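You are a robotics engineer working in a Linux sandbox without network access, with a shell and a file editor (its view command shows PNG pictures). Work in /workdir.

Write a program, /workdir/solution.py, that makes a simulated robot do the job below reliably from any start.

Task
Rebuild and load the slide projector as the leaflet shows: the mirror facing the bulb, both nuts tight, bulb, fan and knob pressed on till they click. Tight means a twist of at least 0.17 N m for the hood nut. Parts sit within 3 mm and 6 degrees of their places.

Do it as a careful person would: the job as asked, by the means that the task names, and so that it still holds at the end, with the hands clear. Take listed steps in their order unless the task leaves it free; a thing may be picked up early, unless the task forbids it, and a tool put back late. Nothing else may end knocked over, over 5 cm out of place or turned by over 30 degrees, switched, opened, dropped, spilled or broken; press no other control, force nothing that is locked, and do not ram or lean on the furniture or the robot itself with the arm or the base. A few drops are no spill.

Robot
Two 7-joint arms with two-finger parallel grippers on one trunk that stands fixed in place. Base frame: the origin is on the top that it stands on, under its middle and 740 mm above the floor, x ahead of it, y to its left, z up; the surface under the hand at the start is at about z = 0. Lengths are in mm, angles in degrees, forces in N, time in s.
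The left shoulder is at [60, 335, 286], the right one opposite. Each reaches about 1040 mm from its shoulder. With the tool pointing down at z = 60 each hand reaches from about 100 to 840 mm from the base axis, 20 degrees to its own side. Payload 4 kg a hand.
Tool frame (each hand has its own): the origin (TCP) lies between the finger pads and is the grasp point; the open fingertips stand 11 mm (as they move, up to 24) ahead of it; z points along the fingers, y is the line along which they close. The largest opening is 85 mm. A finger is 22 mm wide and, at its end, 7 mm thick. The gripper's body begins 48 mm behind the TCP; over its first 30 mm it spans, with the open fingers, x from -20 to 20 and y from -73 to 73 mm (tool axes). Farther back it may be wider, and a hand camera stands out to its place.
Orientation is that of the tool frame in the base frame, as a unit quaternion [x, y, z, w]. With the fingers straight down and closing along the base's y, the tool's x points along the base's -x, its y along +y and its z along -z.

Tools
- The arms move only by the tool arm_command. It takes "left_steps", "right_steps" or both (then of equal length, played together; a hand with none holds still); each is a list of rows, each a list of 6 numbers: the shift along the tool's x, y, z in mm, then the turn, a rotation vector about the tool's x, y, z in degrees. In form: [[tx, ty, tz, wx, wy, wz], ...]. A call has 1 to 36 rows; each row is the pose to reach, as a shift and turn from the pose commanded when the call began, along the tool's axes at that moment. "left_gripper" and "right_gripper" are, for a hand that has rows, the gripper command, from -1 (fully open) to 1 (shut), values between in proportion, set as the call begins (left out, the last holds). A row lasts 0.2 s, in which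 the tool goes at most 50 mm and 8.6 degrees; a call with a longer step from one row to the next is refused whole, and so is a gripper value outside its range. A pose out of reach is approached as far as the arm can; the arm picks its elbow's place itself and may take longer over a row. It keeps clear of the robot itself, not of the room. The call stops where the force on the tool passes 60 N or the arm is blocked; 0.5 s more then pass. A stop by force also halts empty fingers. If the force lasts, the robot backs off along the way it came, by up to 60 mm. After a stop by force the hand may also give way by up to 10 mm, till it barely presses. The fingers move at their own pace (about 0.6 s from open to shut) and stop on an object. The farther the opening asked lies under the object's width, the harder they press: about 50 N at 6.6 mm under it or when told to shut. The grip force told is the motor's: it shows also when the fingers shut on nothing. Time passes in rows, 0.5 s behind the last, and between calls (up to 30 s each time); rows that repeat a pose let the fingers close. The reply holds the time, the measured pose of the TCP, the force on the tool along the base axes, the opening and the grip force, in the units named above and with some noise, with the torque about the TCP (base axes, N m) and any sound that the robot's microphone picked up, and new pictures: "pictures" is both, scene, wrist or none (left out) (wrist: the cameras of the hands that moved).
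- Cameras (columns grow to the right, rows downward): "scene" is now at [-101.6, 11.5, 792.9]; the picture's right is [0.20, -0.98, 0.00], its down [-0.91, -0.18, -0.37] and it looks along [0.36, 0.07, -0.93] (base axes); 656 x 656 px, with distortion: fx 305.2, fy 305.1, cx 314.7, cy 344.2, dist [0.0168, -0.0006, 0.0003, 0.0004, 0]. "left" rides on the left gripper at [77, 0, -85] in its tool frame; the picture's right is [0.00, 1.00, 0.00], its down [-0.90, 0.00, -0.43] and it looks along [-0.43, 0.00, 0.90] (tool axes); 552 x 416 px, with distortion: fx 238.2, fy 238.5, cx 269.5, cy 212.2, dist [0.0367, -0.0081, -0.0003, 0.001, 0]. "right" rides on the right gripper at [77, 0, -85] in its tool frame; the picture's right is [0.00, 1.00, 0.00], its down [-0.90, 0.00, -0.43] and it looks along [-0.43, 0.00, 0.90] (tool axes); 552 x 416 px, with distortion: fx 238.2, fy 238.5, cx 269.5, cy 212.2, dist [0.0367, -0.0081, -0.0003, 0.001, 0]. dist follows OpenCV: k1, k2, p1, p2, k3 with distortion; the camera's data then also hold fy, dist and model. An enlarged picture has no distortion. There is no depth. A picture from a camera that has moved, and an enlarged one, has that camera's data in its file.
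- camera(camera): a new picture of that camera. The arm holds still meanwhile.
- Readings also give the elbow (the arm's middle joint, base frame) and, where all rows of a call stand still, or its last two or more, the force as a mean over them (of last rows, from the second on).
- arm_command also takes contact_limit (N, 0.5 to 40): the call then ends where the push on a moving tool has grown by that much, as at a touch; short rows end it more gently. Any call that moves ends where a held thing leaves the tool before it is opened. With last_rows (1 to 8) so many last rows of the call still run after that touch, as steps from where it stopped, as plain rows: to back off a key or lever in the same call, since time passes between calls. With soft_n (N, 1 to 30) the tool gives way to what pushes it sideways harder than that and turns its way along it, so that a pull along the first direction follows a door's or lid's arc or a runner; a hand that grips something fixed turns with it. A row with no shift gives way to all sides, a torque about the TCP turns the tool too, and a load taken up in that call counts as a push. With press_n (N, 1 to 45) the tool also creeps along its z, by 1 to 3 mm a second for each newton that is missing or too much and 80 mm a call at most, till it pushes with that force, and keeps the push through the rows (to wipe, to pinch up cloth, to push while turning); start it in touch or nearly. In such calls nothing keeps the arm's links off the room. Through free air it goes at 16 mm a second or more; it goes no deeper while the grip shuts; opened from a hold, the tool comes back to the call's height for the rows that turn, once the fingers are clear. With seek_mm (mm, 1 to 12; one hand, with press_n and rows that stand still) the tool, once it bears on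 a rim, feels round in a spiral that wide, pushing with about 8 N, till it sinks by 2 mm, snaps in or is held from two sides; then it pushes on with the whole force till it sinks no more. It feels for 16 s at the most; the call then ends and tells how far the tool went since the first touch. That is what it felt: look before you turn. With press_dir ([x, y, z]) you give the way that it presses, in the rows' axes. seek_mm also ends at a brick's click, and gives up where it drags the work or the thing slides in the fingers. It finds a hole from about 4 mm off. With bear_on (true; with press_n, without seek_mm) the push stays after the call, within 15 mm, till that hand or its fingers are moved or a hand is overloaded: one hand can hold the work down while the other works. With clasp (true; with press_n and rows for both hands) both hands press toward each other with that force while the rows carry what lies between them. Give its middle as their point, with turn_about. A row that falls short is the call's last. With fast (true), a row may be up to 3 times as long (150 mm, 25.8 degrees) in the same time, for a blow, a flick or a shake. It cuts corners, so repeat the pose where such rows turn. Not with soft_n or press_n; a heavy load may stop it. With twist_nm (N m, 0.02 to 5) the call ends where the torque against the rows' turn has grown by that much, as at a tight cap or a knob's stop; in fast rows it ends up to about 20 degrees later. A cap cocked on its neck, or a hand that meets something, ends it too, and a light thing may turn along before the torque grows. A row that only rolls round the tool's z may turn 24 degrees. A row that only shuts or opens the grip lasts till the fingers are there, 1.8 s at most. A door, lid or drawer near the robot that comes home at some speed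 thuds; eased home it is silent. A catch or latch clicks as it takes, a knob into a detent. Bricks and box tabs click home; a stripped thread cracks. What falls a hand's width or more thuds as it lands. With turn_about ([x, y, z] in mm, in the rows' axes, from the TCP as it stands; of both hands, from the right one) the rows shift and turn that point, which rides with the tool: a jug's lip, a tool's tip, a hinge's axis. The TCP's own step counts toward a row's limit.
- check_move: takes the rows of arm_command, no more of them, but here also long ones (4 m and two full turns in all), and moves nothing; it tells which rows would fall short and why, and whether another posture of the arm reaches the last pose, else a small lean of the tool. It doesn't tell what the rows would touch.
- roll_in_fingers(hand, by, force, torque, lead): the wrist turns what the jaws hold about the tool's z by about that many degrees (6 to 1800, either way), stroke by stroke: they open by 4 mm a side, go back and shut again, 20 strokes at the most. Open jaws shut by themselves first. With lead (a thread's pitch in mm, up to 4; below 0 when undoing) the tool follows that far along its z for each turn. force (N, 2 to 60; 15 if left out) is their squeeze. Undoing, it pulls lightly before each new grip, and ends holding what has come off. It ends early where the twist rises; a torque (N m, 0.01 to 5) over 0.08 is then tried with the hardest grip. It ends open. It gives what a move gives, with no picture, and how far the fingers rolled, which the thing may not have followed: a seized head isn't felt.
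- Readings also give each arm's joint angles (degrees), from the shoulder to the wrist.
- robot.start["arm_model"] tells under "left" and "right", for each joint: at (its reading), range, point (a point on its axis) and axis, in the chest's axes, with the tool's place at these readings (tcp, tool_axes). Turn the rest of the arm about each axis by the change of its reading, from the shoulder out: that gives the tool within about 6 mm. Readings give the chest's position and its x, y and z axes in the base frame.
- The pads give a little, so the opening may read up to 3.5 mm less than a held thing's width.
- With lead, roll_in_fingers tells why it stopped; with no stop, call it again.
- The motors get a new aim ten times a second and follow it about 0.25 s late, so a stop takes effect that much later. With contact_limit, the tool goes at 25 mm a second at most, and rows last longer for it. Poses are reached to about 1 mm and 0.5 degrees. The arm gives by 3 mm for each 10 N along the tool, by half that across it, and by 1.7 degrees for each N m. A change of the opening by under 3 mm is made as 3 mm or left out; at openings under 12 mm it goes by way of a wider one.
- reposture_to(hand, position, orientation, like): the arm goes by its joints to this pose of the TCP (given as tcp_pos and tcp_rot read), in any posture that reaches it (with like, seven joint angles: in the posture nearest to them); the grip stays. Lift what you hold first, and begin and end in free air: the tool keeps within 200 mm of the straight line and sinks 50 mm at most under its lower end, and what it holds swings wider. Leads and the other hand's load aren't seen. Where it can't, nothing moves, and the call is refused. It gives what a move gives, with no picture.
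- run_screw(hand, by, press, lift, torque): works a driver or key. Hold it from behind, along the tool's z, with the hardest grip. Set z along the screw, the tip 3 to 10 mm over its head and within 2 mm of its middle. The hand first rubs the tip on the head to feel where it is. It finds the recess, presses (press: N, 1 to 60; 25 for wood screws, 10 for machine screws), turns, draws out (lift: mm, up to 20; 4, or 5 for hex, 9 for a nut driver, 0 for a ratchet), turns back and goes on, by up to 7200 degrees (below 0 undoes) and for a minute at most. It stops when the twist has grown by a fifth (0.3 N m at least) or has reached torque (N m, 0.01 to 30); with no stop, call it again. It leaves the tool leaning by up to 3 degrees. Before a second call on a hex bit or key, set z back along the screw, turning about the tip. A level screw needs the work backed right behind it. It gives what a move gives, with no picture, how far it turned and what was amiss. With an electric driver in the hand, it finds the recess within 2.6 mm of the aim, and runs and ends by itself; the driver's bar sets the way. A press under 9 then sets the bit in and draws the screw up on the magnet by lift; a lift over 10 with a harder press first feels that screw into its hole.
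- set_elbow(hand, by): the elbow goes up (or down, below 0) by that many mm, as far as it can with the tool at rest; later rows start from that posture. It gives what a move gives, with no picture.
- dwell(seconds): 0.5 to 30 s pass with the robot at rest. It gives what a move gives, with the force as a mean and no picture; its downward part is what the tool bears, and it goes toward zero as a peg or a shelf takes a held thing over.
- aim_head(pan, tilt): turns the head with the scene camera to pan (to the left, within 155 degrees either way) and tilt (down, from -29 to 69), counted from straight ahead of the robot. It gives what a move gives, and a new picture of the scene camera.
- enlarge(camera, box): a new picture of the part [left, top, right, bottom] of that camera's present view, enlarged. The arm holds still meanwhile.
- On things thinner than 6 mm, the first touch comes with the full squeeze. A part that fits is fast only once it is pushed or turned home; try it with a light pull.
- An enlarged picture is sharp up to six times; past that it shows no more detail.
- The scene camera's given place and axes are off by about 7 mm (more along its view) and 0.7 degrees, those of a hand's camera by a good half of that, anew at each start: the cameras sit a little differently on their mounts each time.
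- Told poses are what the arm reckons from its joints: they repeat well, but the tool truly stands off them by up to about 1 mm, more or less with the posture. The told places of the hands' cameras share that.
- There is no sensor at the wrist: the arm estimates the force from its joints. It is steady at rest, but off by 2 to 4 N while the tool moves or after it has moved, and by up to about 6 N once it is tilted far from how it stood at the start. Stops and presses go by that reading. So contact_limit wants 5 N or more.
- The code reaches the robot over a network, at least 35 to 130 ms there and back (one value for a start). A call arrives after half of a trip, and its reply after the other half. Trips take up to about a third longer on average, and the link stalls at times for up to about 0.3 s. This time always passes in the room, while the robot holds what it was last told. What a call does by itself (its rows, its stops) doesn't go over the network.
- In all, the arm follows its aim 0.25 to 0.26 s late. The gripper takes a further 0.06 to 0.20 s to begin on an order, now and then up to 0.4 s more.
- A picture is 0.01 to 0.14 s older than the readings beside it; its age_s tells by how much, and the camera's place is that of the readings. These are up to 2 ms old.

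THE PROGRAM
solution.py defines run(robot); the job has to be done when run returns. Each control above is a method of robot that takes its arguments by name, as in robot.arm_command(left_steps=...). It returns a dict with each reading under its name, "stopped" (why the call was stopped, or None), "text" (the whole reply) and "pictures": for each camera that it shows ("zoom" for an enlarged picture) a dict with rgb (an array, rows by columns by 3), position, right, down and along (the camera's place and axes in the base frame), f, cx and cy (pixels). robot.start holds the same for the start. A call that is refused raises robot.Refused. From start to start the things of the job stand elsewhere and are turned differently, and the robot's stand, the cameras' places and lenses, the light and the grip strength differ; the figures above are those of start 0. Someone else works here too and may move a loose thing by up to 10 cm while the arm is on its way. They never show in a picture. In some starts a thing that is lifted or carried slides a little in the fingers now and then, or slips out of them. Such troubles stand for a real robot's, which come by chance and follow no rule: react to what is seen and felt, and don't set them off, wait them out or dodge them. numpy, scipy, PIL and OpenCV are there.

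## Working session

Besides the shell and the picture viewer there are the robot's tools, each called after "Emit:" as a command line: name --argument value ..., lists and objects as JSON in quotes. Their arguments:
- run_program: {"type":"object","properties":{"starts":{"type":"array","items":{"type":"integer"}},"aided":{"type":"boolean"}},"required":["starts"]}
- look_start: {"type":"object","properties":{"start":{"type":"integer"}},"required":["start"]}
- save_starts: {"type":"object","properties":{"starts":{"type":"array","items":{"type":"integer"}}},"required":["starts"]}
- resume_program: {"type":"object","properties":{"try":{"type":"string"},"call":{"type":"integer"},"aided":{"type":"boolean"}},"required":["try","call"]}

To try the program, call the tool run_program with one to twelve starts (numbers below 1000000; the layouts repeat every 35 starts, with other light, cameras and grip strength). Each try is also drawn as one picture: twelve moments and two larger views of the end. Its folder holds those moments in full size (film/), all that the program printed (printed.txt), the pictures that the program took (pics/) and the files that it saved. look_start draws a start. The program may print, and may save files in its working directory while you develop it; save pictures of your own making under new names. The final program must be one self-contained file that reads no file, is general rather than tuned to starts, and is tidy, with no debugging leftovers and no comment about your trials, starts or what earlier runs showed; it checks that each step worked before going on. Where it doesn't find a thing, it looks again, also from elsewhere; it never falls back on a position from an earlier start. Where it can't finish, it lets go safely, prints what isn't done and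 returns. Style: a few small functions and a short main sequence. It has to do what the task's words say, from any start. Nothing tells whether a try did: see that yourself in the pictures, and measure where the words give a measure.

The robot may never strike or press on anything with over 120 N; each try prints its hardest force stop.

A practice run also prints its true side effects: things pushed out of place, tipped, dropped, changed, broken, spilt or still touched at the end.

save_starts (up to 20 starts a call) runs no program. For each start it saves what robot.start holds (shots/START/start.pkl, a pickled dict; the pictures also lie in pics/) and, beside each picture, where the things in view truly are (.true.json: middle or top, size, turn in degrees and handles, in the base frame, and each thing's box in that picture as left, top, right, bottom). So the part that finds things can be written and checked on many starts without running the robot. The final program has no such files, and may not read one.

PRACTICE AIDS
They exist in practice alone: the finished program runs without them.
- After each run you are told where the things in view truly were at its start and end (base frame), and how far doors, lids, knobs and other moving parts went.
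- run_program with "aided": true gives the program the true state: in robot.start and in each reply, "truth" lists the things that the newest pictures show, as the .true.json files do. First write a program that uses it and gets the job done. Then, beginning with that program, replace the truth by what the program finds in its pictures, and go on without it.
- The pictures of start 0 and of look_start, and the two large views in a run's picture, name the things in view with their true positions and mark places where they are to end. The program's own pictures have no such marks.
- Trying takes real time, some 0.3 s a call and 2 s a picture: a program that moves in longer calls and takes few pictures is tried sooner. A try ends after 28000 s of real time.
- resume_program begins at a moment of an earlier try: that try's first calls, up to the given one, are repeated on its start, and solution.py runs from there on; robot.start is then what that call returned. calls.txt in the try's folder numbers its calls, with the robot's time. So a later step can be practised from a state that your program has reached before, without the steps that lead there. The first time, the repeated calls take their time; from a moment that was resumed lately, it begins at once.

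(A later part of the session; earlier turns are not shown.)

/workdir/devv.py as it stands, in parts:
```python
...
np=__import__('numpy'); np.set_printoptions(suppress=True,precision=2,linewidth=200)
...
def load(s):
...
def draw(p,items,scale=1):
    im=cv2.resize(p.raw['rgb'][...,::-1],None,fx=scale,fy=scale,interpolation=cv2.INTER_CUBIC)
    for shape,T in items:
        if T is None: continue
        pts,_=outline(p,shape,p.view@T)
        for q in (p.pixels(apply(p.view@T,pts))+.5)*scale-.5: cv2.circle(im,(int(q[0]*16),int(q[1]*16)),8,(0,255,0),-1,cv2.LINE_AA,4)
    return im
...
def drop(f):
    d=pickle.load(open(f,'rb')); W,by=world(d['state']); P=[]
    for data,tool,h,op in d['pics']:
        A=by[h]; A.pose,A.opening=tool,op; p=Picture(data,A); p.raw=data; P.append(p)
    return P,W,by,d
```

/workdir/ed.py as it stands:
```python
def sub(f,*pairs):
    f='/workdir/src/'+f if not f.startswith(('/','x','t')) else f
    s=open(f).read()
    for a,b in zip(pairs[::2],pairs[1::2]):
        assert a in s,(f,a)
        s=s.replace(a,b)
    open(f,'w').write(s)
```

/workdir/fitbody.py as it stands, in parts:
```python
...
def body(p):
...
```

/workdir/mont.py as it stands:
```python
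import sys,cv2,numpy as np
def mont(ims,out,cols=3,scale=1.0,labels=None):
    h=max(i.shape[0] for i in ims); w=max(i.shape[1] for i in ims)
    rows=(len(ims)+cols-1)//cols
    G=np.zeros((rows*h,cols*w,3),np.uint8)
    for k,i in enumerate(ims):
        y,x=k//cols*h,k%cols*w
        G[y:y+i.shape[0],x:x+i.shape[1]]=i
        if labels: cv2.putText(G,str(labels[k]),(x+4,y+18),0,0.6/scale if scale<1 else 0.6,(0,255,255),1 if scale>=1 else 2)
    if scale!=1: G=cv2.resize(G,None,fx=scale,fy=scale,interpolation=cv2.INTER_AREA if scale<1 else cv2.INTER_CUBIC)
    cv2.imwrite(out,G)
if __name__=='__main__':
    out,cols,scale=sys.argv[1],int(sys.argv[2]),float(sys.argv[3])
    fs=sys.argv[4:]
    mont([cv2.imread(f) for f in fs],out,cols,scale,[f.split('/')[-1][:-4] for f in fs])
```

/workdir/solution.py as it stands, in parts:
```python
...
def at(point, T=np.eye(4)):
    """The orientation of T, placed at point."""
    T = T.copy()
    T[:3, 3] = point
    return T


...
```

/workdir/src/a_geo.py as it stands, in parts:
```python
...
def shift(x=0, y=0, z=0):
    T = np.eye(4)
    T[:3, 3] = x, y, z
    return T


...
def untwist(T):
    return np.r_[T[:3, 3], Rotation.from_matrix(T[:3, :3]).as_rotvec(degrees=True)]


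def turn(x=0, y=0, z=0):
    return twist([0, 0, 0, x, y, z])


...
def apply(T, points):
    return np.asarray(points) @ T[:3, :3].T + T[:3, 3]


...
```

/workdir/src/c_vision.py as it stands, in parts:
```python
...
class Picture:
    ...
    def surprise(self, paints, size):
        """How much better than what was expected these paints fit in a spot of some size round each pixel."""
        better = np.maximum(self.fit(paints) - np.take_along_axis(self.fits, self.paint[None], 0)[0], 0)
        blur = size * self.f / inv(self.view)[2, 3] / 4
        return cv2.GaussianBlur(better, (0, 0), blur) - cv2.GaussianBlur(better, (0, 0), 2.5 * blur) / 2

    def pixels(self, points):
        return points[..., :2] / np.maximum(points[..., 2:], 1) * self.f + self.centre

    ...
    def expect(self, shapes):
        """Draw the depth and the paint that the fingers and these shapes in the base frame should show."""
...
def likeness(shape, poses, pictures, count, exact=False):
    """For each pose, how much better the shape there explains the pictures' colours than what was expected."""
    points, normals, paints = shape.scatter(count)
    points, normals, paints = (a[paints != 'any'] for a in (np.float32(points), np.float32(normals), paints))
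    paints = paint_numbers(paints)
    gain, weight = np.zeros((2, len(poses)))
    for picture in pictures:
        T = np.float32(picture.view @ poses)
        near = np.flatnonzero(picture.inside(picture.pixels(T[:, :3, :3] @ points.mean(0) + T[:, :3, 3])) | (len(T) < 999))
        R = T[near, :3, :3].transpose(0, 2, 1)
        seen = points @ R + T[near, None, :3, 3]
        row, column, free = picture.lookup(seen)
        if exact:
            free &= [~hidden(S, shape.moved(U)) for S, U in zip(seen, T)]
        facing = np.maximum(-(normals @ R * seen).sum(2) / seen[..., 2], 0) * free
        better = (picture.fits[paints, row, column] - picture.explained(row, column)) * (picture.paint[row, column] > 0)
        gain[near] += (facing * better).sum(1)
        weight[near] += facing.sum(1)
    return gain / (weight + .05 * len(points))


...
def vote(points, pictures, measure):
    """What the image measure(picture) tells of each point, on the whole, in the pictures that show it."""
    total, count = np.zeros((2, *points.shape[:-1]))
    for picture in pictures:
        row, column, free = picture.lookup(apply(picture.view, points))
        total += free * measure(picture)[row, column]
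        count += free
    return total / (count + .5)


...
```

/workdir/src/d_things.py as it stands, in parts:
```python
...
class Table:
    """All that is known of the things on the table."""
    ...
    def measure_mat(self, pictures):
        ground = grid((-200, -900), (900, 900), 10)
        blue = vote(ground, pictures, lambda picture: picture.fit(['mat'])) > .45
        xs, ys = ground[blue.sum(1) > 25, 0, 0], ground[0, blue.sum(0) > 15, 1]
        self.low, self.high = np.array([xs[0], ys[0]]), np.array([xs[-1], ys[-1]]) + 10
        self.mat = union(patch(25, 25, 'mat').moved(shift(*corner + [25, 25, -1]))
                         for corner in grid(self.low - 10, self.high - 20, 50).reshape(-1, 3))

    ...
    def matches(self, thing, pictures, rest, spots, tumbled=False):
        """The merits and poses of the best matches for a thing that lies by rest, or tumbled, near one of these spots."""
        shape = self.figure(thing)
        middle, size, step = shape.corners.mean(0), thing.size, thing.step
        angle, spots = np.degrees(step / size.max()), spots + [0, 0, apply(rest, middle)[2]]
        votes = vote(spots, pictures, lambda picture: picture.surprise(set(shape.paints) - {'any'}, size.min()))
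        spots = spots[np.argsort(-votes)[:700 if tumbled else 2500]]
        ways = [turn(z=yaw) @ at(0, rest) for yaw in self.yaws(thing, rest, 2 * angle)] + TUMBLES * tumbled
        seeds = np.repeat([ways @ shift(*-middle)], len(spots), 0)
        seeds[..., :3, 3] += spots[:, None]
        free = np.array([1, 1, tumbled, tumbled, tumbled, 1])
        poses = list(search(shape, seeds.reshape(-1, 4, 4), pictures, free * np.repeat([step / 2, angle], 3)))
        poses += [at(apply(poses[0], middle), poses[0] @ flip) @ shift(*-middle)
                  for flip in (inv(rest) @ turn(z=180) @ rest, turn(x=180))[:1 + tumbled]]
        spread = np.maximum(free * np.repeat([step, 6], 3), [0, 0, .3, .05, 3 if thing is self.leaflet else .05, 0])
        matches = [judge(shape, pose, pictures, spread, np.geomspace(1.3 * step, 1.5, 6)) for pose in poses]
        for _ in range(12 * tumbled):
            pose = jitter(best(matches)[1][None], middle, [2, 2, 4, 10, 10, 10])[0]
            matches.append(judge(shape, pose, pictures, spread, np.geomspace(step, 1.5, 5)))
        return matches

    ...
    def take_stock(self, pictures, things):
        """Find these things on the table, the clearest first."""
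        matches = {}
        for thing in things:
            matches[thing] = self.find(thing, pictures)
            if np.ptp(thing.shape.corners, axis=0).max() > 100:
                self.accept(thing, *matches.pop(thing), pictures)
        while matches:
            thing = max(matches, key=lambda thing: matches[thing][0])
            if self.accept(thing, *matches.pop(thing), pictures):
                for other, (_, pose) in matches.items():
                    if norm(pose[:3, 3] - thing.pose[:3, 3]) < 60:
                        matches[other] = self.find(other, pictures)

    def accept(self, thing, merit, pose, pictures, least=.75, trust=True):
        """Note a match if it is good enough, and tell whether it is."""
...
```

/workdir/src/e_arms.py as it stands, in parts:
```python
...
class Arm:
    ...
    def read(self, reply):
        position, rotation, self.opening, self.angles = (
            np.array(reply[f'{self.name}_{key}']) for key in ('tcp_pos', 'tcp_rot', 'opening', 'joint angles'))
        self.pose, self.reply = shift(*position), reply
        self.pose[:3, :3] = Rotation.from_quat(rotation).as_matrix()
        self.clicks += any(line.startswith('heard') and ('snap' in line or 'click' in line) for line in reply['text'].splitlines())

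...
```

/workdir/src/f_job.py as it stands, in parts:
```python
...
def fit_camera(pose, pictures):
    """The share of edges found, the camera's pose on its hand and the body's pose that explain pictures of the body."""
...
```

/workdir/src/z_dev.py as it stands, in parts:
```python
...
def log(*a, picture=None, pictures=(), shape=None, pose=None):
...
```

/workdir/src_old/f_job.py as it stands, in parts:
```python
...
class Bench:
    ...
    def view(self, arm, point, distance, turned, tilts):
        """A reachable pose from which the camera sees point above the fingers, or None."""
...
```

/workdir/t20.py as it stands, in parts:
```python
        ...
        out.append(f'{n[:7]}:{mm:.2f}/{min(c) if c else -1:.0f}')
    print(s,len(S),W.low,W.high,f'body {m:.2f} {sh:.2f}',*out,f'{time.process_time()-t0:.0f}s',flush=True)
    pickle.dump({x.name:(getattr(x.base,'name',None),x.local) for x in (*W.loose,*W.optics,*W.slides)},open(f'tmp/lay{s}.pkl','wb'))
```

View /workdir/tmp/m.jpg

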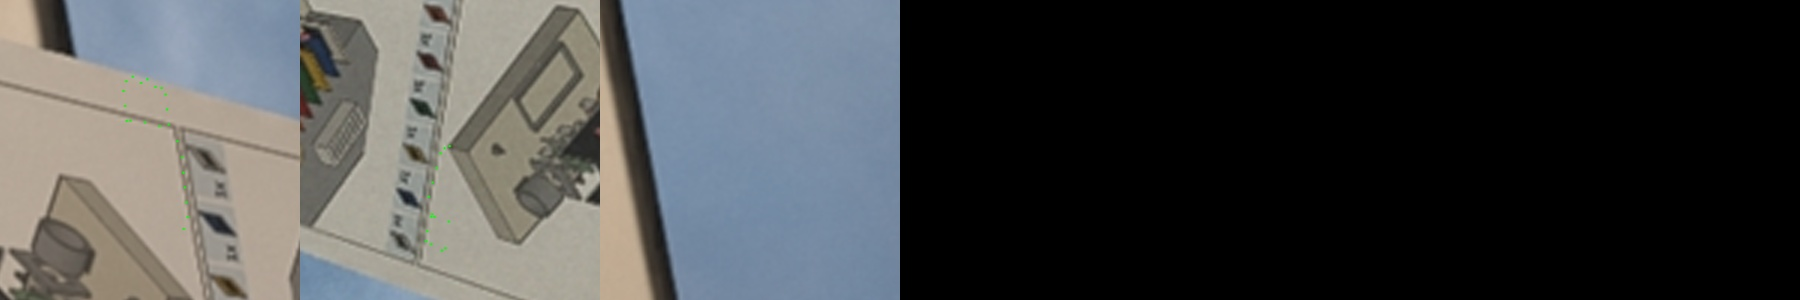

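```bash
cd /workdir; cat > t22.py <<'EOF'
from devv import *
s=0
arms,P,tr=load(s); W=Table(); by={x.name:x for x in (*W.loose,*W.optics,*W.slides)}
S=[p for p in P if p.name=='survey']; W.measure_mat(S)
for n,(b,l) in pickle.load(open(f'tmp/lay{s}.pkl','rb')).items(): by[n].base,by[n].local=by.get(b),l
print(untwist(W.leaflet.pose), untwist(pickle.load(open(f'tmp/layout{s}.pkl','rb'))['leaflet'][1]))
W.expect(S,[W.bulb])
S.sort(key=lambda p:abs(p.pixels(apply(p.view,[700,-150,0]))-[276,208]).max())
ims=[]
for p in S[:3]: ims.append(draw(p,[(W.leaflet.shape,W.leaflet.pose)]))
for p in S[:3]: ims.append(cv2.applyColorMap(np.uint8(p.paint*12),cv2.COLORMAP_JET))
P,W,by,d=drop('runs/021_start40/drop_rear_condenser.pkl'); part=by['rear condenser']; W.expect(P,[part])
print([(t['name'],t['centre'],t.get('tilt')) for t in d['truth'] if 'cond' in t['name']])
for p in P: ims.append(cv2.cvtColor(np.uint8(np.clip(p.surprise({'black'},46)*1000,0,255)),cv2.COLOR_GRAY2BGR))
mont(ims,'tmp/m.jpg',3)
EOF
python3 t22.py
```

```text
[ 700.85   80.51    0.04   -1.24    0.01 -179.21] [503.76  76.99  -0.     0.     0.24   1.16]
[('condenser lens', [343.0, 137.0, 71.0], 0), ('condenser lens', [235.0, 343.0, 29.0], 0)]
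```

View /workdir/tmp/m.jpg

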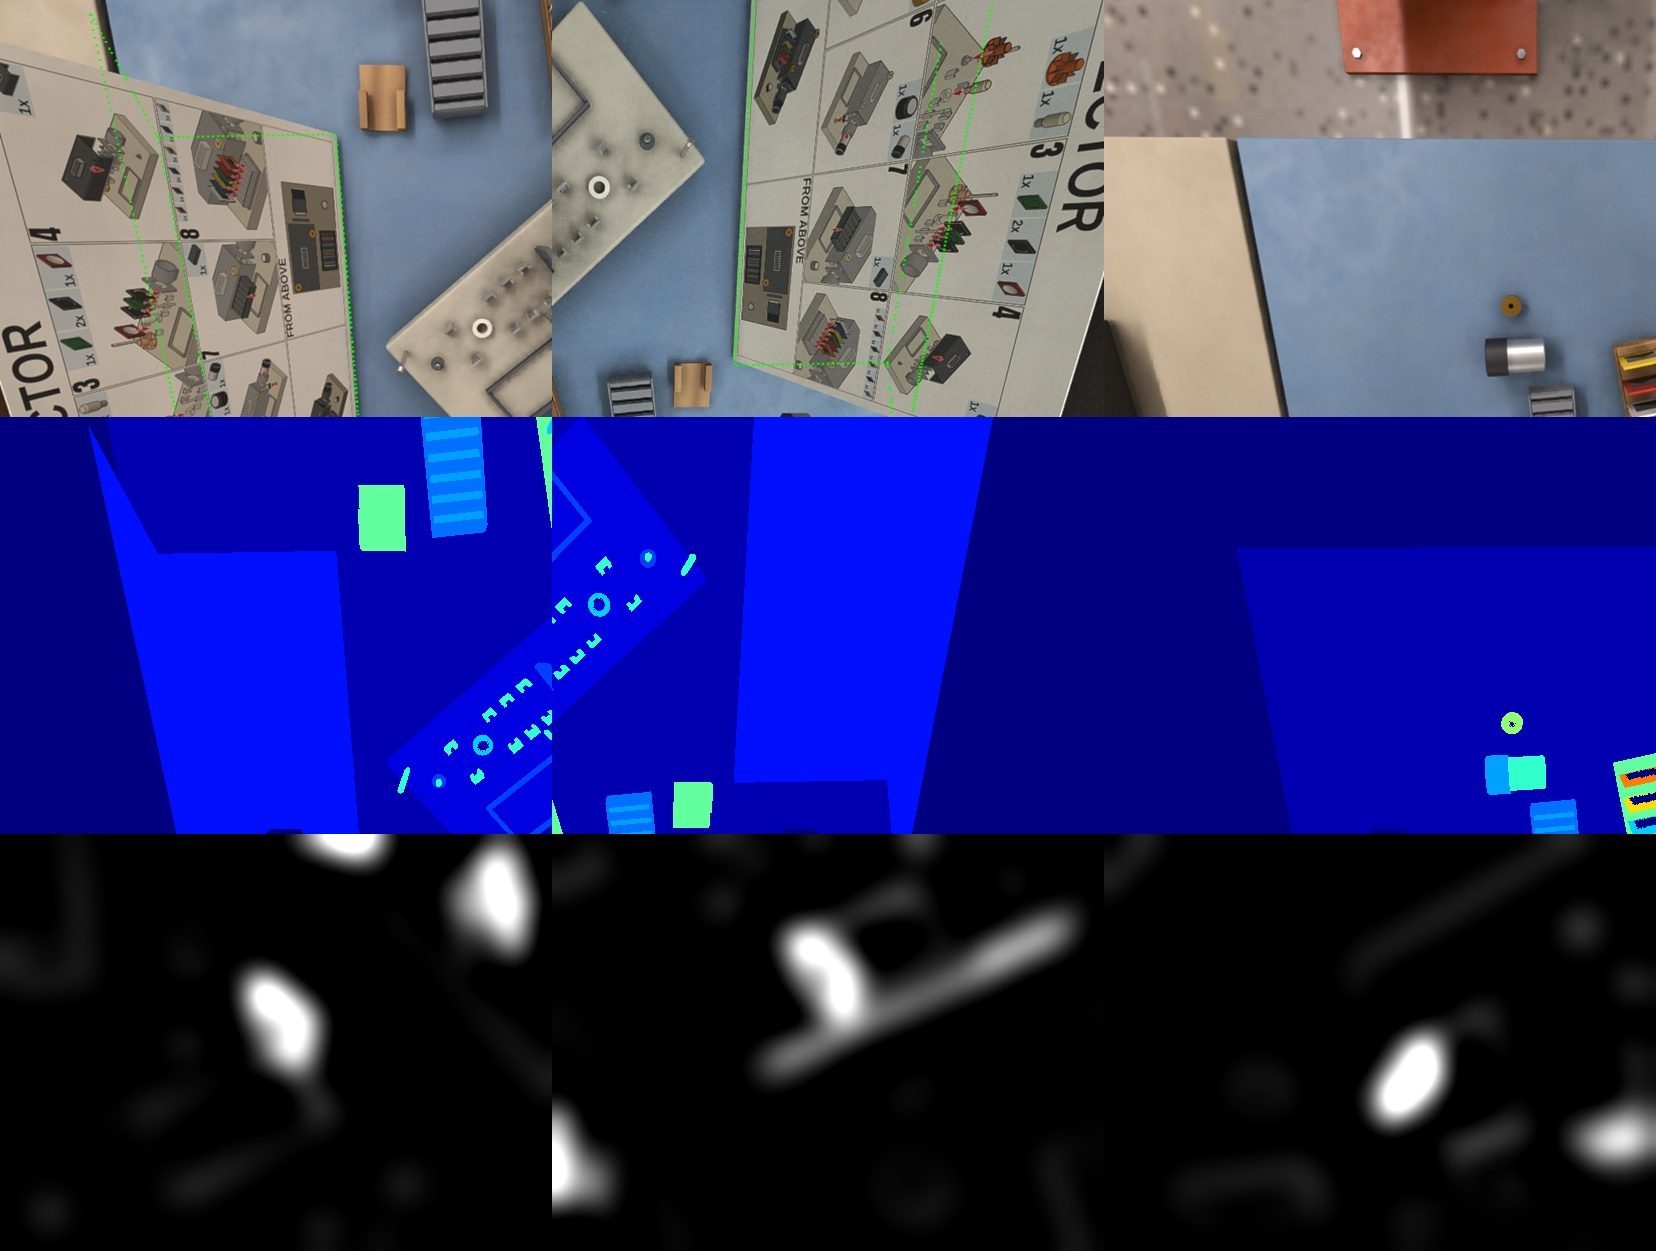

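```bash
cd /workdir; python3 - <<'EOF'
from ed import sub
sub('c_vision.py',"return gain / (weight + .05 * len(points))","return gain / (weight + .05 * len(points) * min(len(pictures), 3))",
"return total / (count + .5)","return total / (count + 1)")
sub('d_things.py',"> .45\n","> .35\n",
"""        poses += [at(apply(poses[0], middle), poses[0] @ flip) @ shift(*-middle)
                  for flip in (inv(rest) @ turn(z=180) @ rest, turn(x=180))[:1 + tumbled]]
""","""        flips = [] if thing is self.leaflet else [inv(rest) @ turn(z=180) @ rest] + [turn(x=180)] * tumbled
        poses += [at(apply(poses[0], middle), poses[0] @ flip) @ shift(*-middle) for flip in flips]
""")
sub('t20.py',"    print(s,len(S)","    out.append(str(untwist(W.leaflet.pose).round()))\n    print(s,len(S)")
EOF
export OMP_NUM_THREADS=1; (timeout 560 python3 t19.py 40,45,46 > tmp/o1.txt 2>&1; python3 t20.py 9 10 11 >> tmp/o1.txt &) ;  python3 t20.py 0 1 2 3 4 5 6 7 8 ; cat tmp/o1.txt | grep -v marks
```

```text
0 16 [ -60 -550] [740 690] body 1.21 0.74 leaflet:0.98/-1 hood:1.20/1 slide r:1.06/-1 optics :1.15/-1 magazin:1.12/1 stand:1.38/-1 front n:1.29/-1 cradle:1.16/-1 fan:1.14/3 rear nu:1.08/-1 lens:1.07/1 bulb:1.00/3 knob:0.88/1 [504.  76.   0.   0.   1.   1.] 57s
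1 16 [ -60 -550] [730 700] body 0.98 0.77 leaflet:0.98/-1 hood:1.11/1 slide r:1.21/-1 optics :1.06/-1 magazin:1.15/1 rear nu:1.46/-1 stand:1.43/-1 bulb:1.41/2 front n:1.27/-1 lens:1.15/0 cradle:1.15/-1 knob:1.01/-1 fan:0.79/1 [500.  45.   0.   0.   1.  -1.] 56s
2 12 [ -60 -640] [730 590] body 1.12 0.70 leaflet:0.83/-1 hood:1.15/1 slide r:1.10/-1 optics :1.22/-1 magazin:1.14/2 stand:1.44/-1 bulb:1.29/2 rear nu:1.28/-1 cradle:1.18/-1 front n:1.16/-1 fan:1.10/2 lens:1.04/1 knob:0.96/-1 [525. -50.   0.  -0.  -0.   0.] 46s
3 12 [ -60 -500] [740 740] body 1.08 0.72 leaflet:0.78/-1 hood:1.08/2 slide r:1.20/-1 optics :0.91/-1 magazin:1.31/2 stand:1.33/-1 cradle:1.27/-1 bulb:1.26/2 front n:1.21/-1 lens:1.20/1 rear nu:1.01/-1 fan:0.99/2 knob:0.92/-1 [524. 101.  -0.  -0.   5.  -0.] 45s
4 12 [ -70 -550] [740 700] body 0.97 0.72 leaflet:0.86/-1 hood:1.24/1 slide r:1.12/-1 optics :1.14/-1 magazin:1.31/1 stand:1.41/-1 cradle:1.22/-1 bulb:1.20/2 rear nu:1.20/-1 front n:1.08/-1 fan:1.03/0 knob:1.03/-1 lens:1.00/2 [520.  43.  -0.  -0.   6.  -0.] 45s
5 12 [ -60 -540] [730 700] body 1.16 0.74 leaflet:0.84/-1 hood:1.02/2 slide r:1.06/-1 optics :1.09/-1 magazin:1.29/1 stand:1.23/-1 cradle:1.19/-1 bulb:1.18/2 front n:1.15/-1 rear nu:1.05/-1 lens:1.03/1 fan:0.86/2 knob:0.81/-1 [526.  51.   0.   0.   5.   0.] 45s
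6 12 [ -60 -640] [740 590] body 0.96 0.73 leaflet:1.03/-1 hood:0.85/4 slide r:1.13/-1 optics :0.94/-1 magazin:1.25/1 stand:1.27/-1 bulb:1.26/2 cradle:1.21/-1 front n:1.20/-1 lens:1.16/1 rear nu:1.02/-1 knob:0.98/-1 fan:0.91/2 [519. -39.  -0.   0.  -0.  -1.] 45s
7 12 [ -70 -440] [730 750] body 1.07 0.72 leaflet:0.87/-1 hood:0.98/1 slide r:1.20/-1 optics :1.10/-1 magazin:1.30/1 stand:1.43/-1 bulb:1.22/2 cradle:1.18/-1 rear nu:1.16/-1 lens:1.07/1 fan:1.05/1 front n:1.03/-1 knob:1.00/1 [520. 158.   0.   0.  -2.  -1.] 42s
8 12 [ -50 -450] [730 750] body 1.09 0.69 leaflet:0.91/-1 hood:0.91/3 slide r:1.17/-1 optics :1.04/-1 magazin:1.27/1 stand:1.29/-1 cradle:1.23/-1 front n:1.22/178 rear nu:1.12/0 lens:1.07/1 fan:1.04/0 knob:0.99/3 bulb:0.88/4 [508. 127.   0.  -0.  -0.   3.] 43s
40 mirror 1.17 3.1s [248. 377.  29.] [ 0.2  0.6 -0.2] tilt 0 0 optics rack
40 rear_condenser 1.24 2.5s [343. 137.  70.] [-0.1 -0.1 -0.7] tilt 0 0 
40 heat_filter 1.23 2.6s [262. 410.  29.] [ 0.6  0.1 -0.3] tilt 0 0 optics rack
40 front_condenser 1.35 2.5s [278. 121.  47.] [-0.1 -0.3  0.1] tilt 89 91 
40 bulb 0.96 4.1s [291. 164.   9.] [ 1.8 -0.7 -0. ] tilt 90 90 
40 knob 0.70 4.0s [243. 115.  54.] [242.7 115.5  53.9] tilt 166 None 
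40 lens 1.19 3.2s [ 396. -413.   24.] [-1.6 -1.2  0.9] tilt 85 36 
45 mirror 1.11 3.0s [362. 239.  23.] [-0.3  0.4  0.4] tilt 9 8 
45 rear_condenser 1.30 2.7s [390. 327.   6.] [-1.1 -0.3  0.6] tilt 90 90 
45 heat_filter 1.22 2.8s [408. 268.   7.] [-0.7  0.7  0.6] tilt 90 90 
45 front_condenser 0.60 2.7s [310. 250.   3.] [ 0.6  0.1 -6. ] tilt 90 90 
45 fan 1.12 4.3s [447. 149.  16.] [-0.7  0.4  0.9] tilt 128 127 
45 bulb 1.21 4.0s [140.  17.   9.] [ 0.2  1.3 -0. ] tilt 90 90 
45 rear_nut 1.00 4.0s [367.  70.  47.] [366.7  69.9  46.9] tilt 180 None 
45 knob 1.20 3.9s [ 373. -107.    9.] [ 373.  -106.8    9.1] tilt 0 None 
45 lens 1.08 3.0s [ 275. -229.   23.] [-0.6  0.1 -0.1] tilt 85 8 
45 white_slide 1.22 2.9s [244.  13.  41.] [-0.8  0.7 -0.6] tilt 90 90 
45 yellow_slide 1.04 2.8s [275.  91.  41.] [-0.7  0.7 -0.7] tilt 90 90 
45 green_slide 1.03 2.6s [315.  81.  54.] [-0.2  0.8 -0.1] tilt 76 76 
45 magazine 1.15 3.7s [ 202. -406.   13.] [0.3 0.2 0.2] tilt 0 0 
45 hood 1.09 4.6s [489. 350.  40.] [-0.5  0.1  0.2] tilt 0 0 
46 mirror 1.33 3.3s [232. 290.   3.] [ 0.6  0.5 -0. ] tilt 90 90 
46 rear_condenser 1.03 2.5s [244. 348.  29.] [ 0.4  0.1 -0.4] tilt 0 0 optics rack
46 heat_filter 1.25 2.8s [265. 396.  43.] [ 0.5  0.2 -0.1] tilt 0 0 
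46 front_condenser 0.99 2.5s [264. 441.  43.] [0.3 0.4 0. ] tilt 1 0 
46 knob 0.75 4.4s [479. -71.  14.] [479.  -70.8  14. ] tilt 90 None 
46 lens 1.02 3.5s [450.  50.  21.] [ 1.2  1.3 -2.4] tilt 85 30 
46 white_slide 1.32 2.6s [253. -68.  23.] [ 0.3  1.4 -1.9] tilt 90 90 
46 blue_slide 0.87 2.8s [ 302. -204.   31.] [ 0.8  0.4 -1.6] tilt 4 6 
46 yellow_slide 1.16 2.6s [ 222. -136.   -1.] [-0.1  2.2 -3.2] tilt 91 90 
46 green_slide 1.15 2.7s [ 309. -235.   29.] [-0.2 -0.9 -2.4] tilt 0 1 slide rack
46 magazine 1.07 3.9s [ 507. -282.   11.] [ 2.7 -0.3 -1.6] tilt 1 0 
46 hood 1.12 4.4s [546. 367.  40.] [ 0.6  0.5 -0.2] tilt 0 0 
9 12 [ -50 -550] [730 680] body 1.08 0.69 leaflet:1.00/-1 hood:1.04/1 slide r:1.15/-1 optics :1.12/-1 magazin:1.15/2 stand:1.39/-1 bulb:1.37/2 cradle:1.25/-1 rear nu:1.15/-1 front n:1.11/-1 knob:1.04/-1 lens:1.02/1 fan:0.83/1 [507.  47.  -0.  -0.   1.  -1.] 45s
10 12 [ -60 -540] [730 690] body 1.27 0.71 leaflet:1.01/-1 hood:1.06/3 slide r:1.01/-1 optics :0.99/-1 magazin:1.05/0 stand:1.31/-1 rear nu:1.10/-1 cradle:1.09/-1 knob:1.08/-1 bulb:1.07/1 fan:1.06/0 front n:0.99/-1 lens:0.76/2 [522.  21.   0.   0.  -1.  -1.] 45s
11 12 [ -70 -540] [730 690] body 0.99 0.65 leaflet:0.85/-1 hood:1.15/1 slide r:1.12/-1 optics :1.08/-1 magazin:1.05/4 bulb:1.36/1 stand:1.34/-1 lens:1.19/0 fan:1.17/1 front n:1.10/-1 cradle:1.05/-1 knob:0.97/-1 rear nu:0.77/-1 [523.  52.   0.   0.   1.  -0.] 46s
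```

```bash
cd /workdir; cat > t22.py <<'EOF'
from devv import *
ims=[]
for s in (3,4,5,7):
    arms,P,tr=load(s); W=Table(); by={x.name:x for x in (*W.loose,*W.optics,*W.slides)}
    S=[p for p in P if p.name=='survey']; W.measure_mat(S)
    exec(open('src/f_job.py').read())
    for n,(b,l) in pickle.load(open(f'tmp/lay{s}.pkl','rb')).items(): by[n].base,by[n].local=by.get(b),l
    for h,A in arms.items():
        sh,A.eye,pose=fit_camera(W.body.pose,[p for p in P if p.name=='body' and p.arm is A])
    print(untwist(W.leaflet.pose), untwist(pickle.load(open(f'tmp/layout{s}.pkl','rb'))['leaflet'][1]))
    W.expect(S,[W.leaflet])
    S.sort(key=lambda p:abs(p.pixels(apply(p.view@W.leaflet.pose,[100,0,170]))-[276,208]).max())
    for p in S[:4]: ims.append(draw(p,[(W.leaflet.shape,W.leaflet.pose)])[::1])
mont([cv2.resize(i,None,fx=.75,fy=.75,interpolation=cv2.INTER_AREA) for i in ims],'tmp/m.jpg',4)
EOF
python3 t22.py
```

```text
[524.1  101.4   -0.04  -0.02   4.72  -0.19] [524.14  97.17  -0.01   0.    -0.53  -0.16]
[520.29  42.74  -0.05  -0.05   5.83  -0.14] [519.69  41.36  -0.01  -0.02  -0.84  -0.37]
[525.82  51.17   0.01   0.01   4.53   0.13] [526.11  50.35  -0.01   0.    -0.89   0.16]
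[520.39 157.82   0.     0.02  -1.63  -0.83] [520.79 157.22   0.01   0.    -0.05  -0.78]
```

View /workdir/tmp/m.jpg

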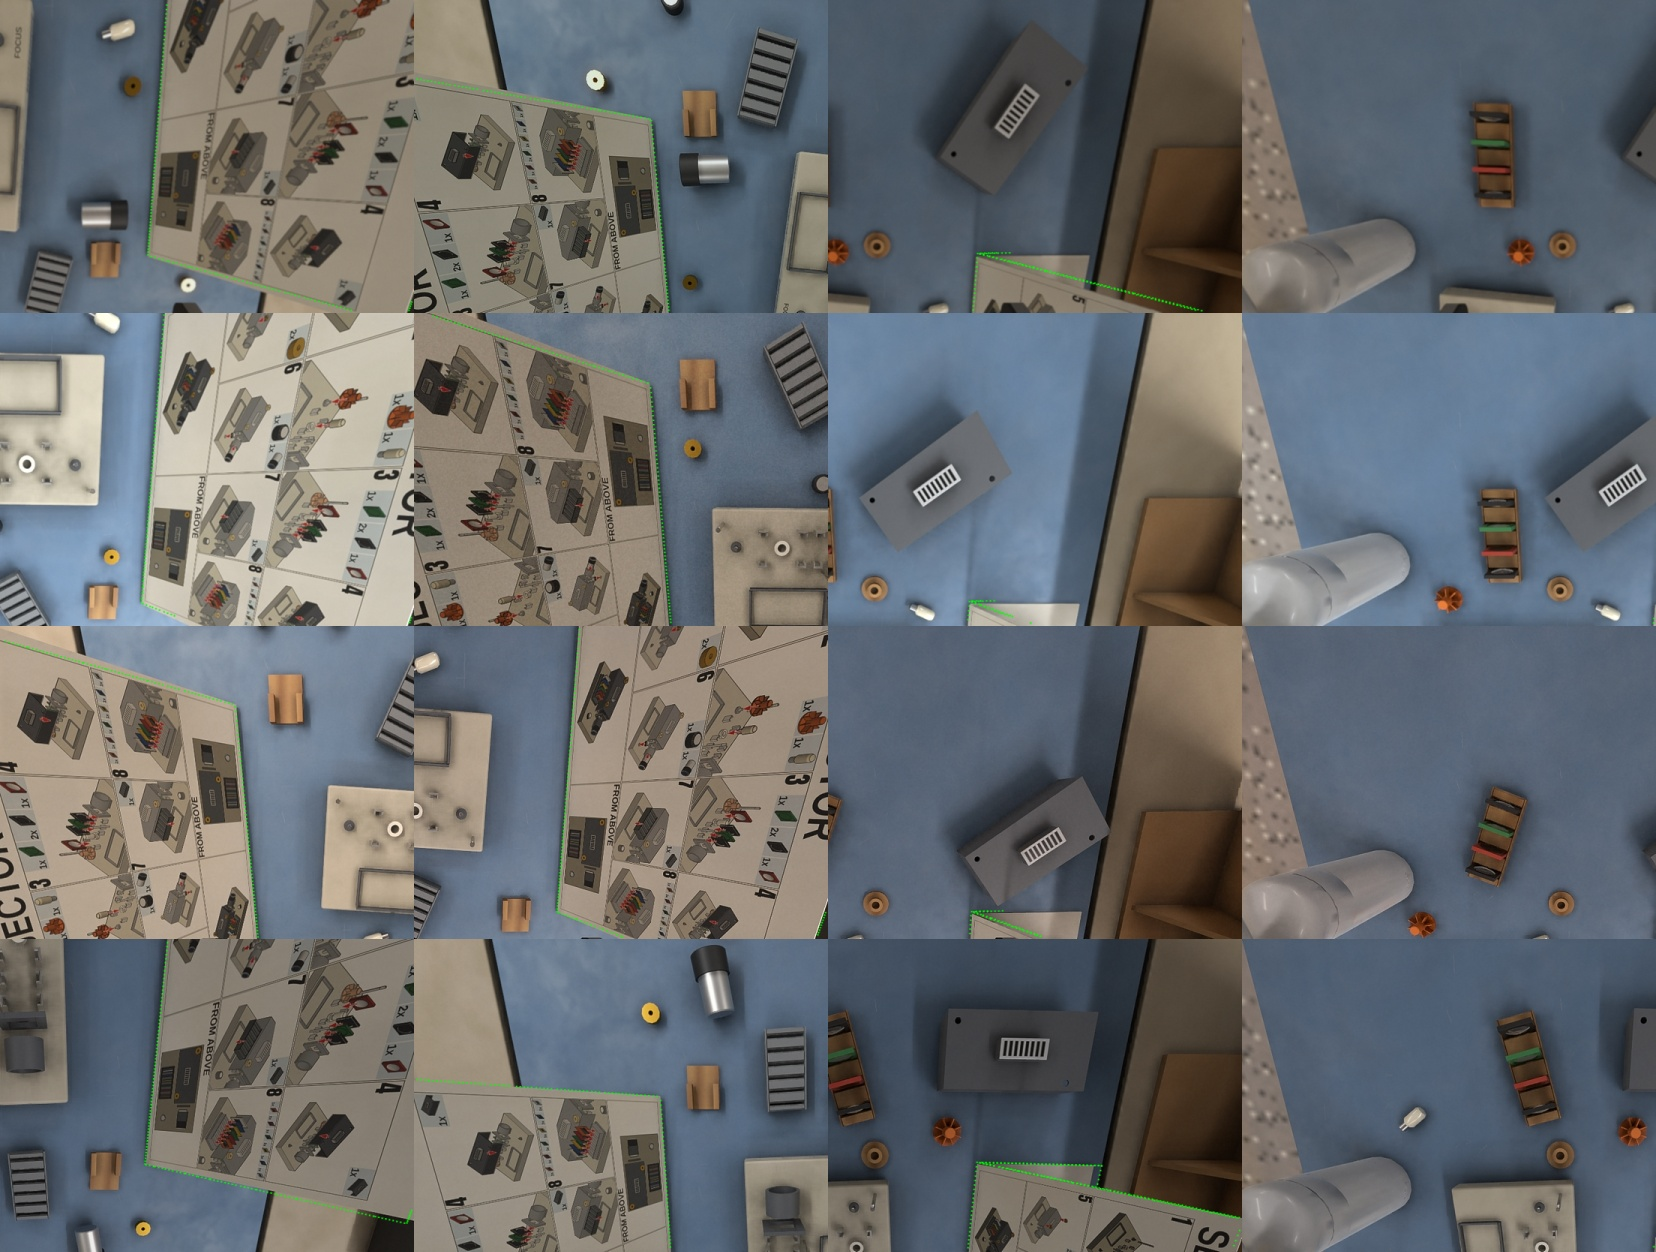

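```bash
cd /workdir; python3 - <<'EOF'
from ed import sub
sub('d_things.py',"[0, 0, .3, .05, 3 if thing is self.leaflet else .05, 0])","[0, 0, .3, .05, .05, 0])",
"self.accept(thing, *matches.pop(thing), pictures)\n        while","self.accept(thing, *matches.pop(thing), pictures, .6)\n        while")
EOF
ls runs | tail -40 | tr '\n' ' '; grep -h '^pin' runs/02[01]_start*/log.txt | head -3;  python3 - <<'EOF'
import glob,re,collections,numpy as np
D=collections.defaultdict(list)
for f in glob.glob('/workdir/runs/02[01]_start*/log.txt'):
    for l in open(f):
        m=re.match(r'(pin|held|refit|inspect) ([a-z ]+?) (-?\d\.\d\d)',l)
        if m: D[m[1],m[2].split()[-1]].append(float(m[3]))
for k in sorted(D): print(k,len(D[k]),np.percentile(D[k],[0,2,10,50,90]).round(2))
EOF
```

```text
011_start4 011_start5 011_start6 011_start7 011_start8 011_start9 012_start0 012_start2 012_start4 013_start2 013_start4 013_start5 014_start2 015_start2 015_start4 015_start5 016_start2 016_start5 016_start7 017_start2 018_start2 019_start2 020_start0 020_start1 020_start3 020_start4 020_start6 020_start7 020_start8 020_start9 021_start0 021_start37 021_start38 021_start40 021_start45 021_start46 021_start6 021_start7 021_start8 021_start9 pin body 0.68 [ 0.1  -0.83 -0.28  0.1 ] [0.13 0.09 0.13 0.07] [3]
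pin body 0.69 [-0.06 -0.41 -0.16 -0.  ] [0.14 0.09 0.12 0.06] [5]
pin body 0.72 [-0.36  0.08  0.38 -0.06] [0.18 0.14 0.3  0.08] [6]
('held', 'bulb') 44 [0.24 0.28 0.42 0.62 0.75]
('held', 'condenser') 60 [0.6  0.61 0.65 0.78 0.87]
('held', 'fan') 42 [0.54 0.54 0.56 0.69 0.72]
('held', 'filter') 35 [0.42 0.57 0.73 0.81 0.87]
('held', 'hood') 27 [0.79 0.79 0.82 0.89 0.92]
('held', 'knob') 18 [0.72 0.72 0.74 0.78 0.83]
('held', 'lens') 15 [0.73 0.73 0.75 0.8  0.83]
('held', 'magazine') 11 [0.54 0.54 0.55 0.57 0.58]
('held', 'mirror') 34 [0.73 0.74 0.77 0.84 0.91]
('held', 'nut') 40 [0.25 0.26 0.6  0.83 0.89]
('held', 'slide') 51 [0.71 0.71 0.76 0.87 0.96]
('inspect', 'bulb') 11 [0.11 0.12 0.18 0.6  0.71]
('inspect', 'condenser') 21 [0.52 0.54 0.57 0.86 1.03]
('inspect', 'fan') 13 [0.99 1.01 1.08 1.16 1.25]
('inspect', 'filter') 10 [0.87 0.89 0.95 1.02 1.06]
('inspect', 'hood') 9 [0.88 0.9  0.98 1.07 1.12]
('inspect', 'knob') 6 [1.11 1.11 1.11 1.13 1.14]
('inspect', 'lens') 6 [0.8  0.81 0.86 0.98 1.06]
('inspect', 'magazine') 5 [0.86 0.86 0.87 0.89 0.99]
('inspect', 'mirror') 10 [0.8  0.81 0.86 1.04 1.15]
('inspect', 'nut') 13 [0.34 0.46 0.89 1.11 1.21]
('inspect', 'slide') 20 [0.25 0.27 0.34 0.61 0.75]
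('pin', 'body') 491 [0.05 0.36 0.5  0.68 0.77]
('pin', 'magazine') 71 [0.29 0.39 0.43 0.58 0.68]
('refit', 'bulb') 23 [-0.18  0.32  0.98  1.2   1.27]
('refit', 'fan') 16 [1.09 1.11 1.16 1.25 1.33]
('refit', 'hood') 16 [1.08 1.08 1.11 1.21 1.3 ]
('refit', 'knob') 10 [1.24 1.24 1.24 1.28 1.36]
('refit', 'lens') 9 [0.93 0.98 1.17 1.32 1.38]
('refit', 'magazine') 8 [1.01 1.02 1.07 1.17 1.21]
('refit', 'nut') 19 [1.06 1.08 1.11 1.2  1.42]
('refit', 'rack') 84 [0.82 0.87 0.96 1.14 1.22]
```

```bash
cd /workdir; grep -E '^(held (bulb|rear nut|front nut)|pin body|pin magazine) 0\.[0-3]' runs/02[01]_start*/log.txt | sed 's/  */ /g' | cut -c1-150; grep -E '^inspect [a-z]+ slide 0\.[0-4]' runs/02[01]_start*/log.txt | sed 's/  */ /g' | cut -c1-150
```

```text
runs/020_start3/log.txt:pin body 0.17 [-0.06 -0.38 0. -0.05] [1.45 0.79 0.6 0.37] [80]
runs/020_start6/log.txt:pin body 0.32 [ 0.04 0.59 0.07 -0.01] [0.18 0.24 0.39 0.15] [3]
runs/020_start7/log.txt:pin body 0.38 [-0.1 -0.5 -1. -0.06] [0.08 0.1 0.13 0.06] [12]
runs/020_start7/log.txt:pin body 0.30 [ 0.16 1.04 -0.08 -0.19] [0.57 1.01 0.59 0.34] [57]
runs/020_start8/log.txt:pin body 0.39 [-0.11 -0.17 -0.25 -0.02] [0.1 0.11 0.15 0.07] [12]
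runs/020_start8/log.txt:pin body 0.36 [ 0.15 0.09 -0.18 0.02] [0.11 0.13 0.17 0.07] [14]
runs/020_start8/log.txt:pin magazine 0.29 [-0.41 -0.25 0.03 -0.2 ] [0.16 0.07 0.25 0.15] [99]
runs/021_start6/log.txt:held rear nut 0.26 [-0.37 0.05 2.28 0. 0.06 0.01] 0.22 [96]
runs/021_start6/log.txt:held rear nut 0.27 [-0. 0.03 0.06 0.01 0.19 0. ] 0.27 [98]
runs/021_start6/log.txt:held rear nut 0.25 [-0. -0.01 -0.07 0. -0.05 0.01] 0.25 [100]
runs/021_start6/log.txt:pin body 0.18 [-0.17 -0.26 -0.01 0.06] [1.24 1.04 0.6 0.34] [102]
runs/021_start6/log.txt:pin magazine 0.37 [ 0.33 0.47 -0.01 0.01] [0.1 0.08 0.23 0.16] [187]
runs/021_start7/log.txt:held bulb 0.38 [-2.96 0.15 0.71 -0.06 -6.9 -0. ] 0.28 [18]
runs/021_start7/log.txt:held bulb 0.33 [-0.09 0.1 -0.02 0.03 -1.06 0.07] 0.33 [20]
runs/021_start7/log.txt:pin body 0.37 [ 0.01 -0.08 -0.75 -0.04] [0.1 0.11 0.14 0.07] [21]
runs/021_start7/log.txt:held bulb 0.24 [-2.31 0.13 1.27 -0.02 -0.07 0.01] 0.21 [22]
runs/021_start7/log.txt:pin body 0.34 [-0.12 -0.5 -0.72 0.04] [0.11 0.16 0.18 0.08] [23]
runs/021_start7/log.txt:held bulb 0.29 [-0.44 -0.02 -0.2 -0. -0.18 -0.01] 0.29 [24]
runs/021_start7/log.txt:pin body 0.36 [-0.08 -0.5 -0.88 -0.05] [0.11 0.15 0.17 0.07] [25]
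runs/021_start7/log.txt:held bulb 0.32 [-2.31 0.08 1.19 0.01 -0.84 0.05] 0.26 [26]
runs/021_start8/log.txt:pin body 0.21 [ 0.18 0.2 -0.05 -0. ] [0.68 0.81 0.56 0.37] [77]
runs/021_start8/log.txt:pin body 0.25 [ 0.72 1.02 -0.14 -0.17] [0.56 0.92 0.58 0.33] [79]
runs/021_start8/log.txt:pin body 0.37 [-0.07 0.39 -0.09 0.04] [0.59 0.81 0.56 0.32] [81]
runs/021_start8/log.txt:pin body 0.05 [ 0.02 -0.11 0.01 0.02] [1.48 0.95 0.59 0.36] [83]
runs/021_start8/log.txt:pin body 0.07 [-0.03 -0.31 0.03 0.04] [1.47 1.04 0.59 0.35] [85]
runs/020_start3/log.txt:inspect blue slide 0.49 0.19 [0.49 0.47 0.26 0.25 0.37] [109]
runs/020_start9/log.txt:inspect white slide 0.37 -0.43 [ 0.37 0.37 -0.02 0.1 0.31] [105]
runs/020_start9/log.txt:inspect blue slide 0.25 -0.51 [ 0.25 -0.1 -0.01 0.19 0.2 ] [118]
runs/020_start9/log.txt:inspect yellow slide 0.34 0.25 [ 0.32 0.34 -0.15 -0.11 0.18] [131]
runs/020_start9/log.txt:inspect green slide 0.45 13.43 [0.05 0.06 0.14 0.13 0.45] [144]
runs/020_start9/log.txt:inspect red slide 0.29 14.11 [0.11 0.15 0.02 0.05 0.29] [160]
```

```bash
cd /workdir; python3 mont.py tmp/m.jpg 3 0.66 runs/021_start7/dbg/{018,022,025}_*.jpg runs/021_start6/dbg/{096,102,187}_*.jpg runs/021_start8/dbg/083_*.jpg runs/020_start9/dbg/{105,118}_*.jpg
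```

```text
(no output)
```

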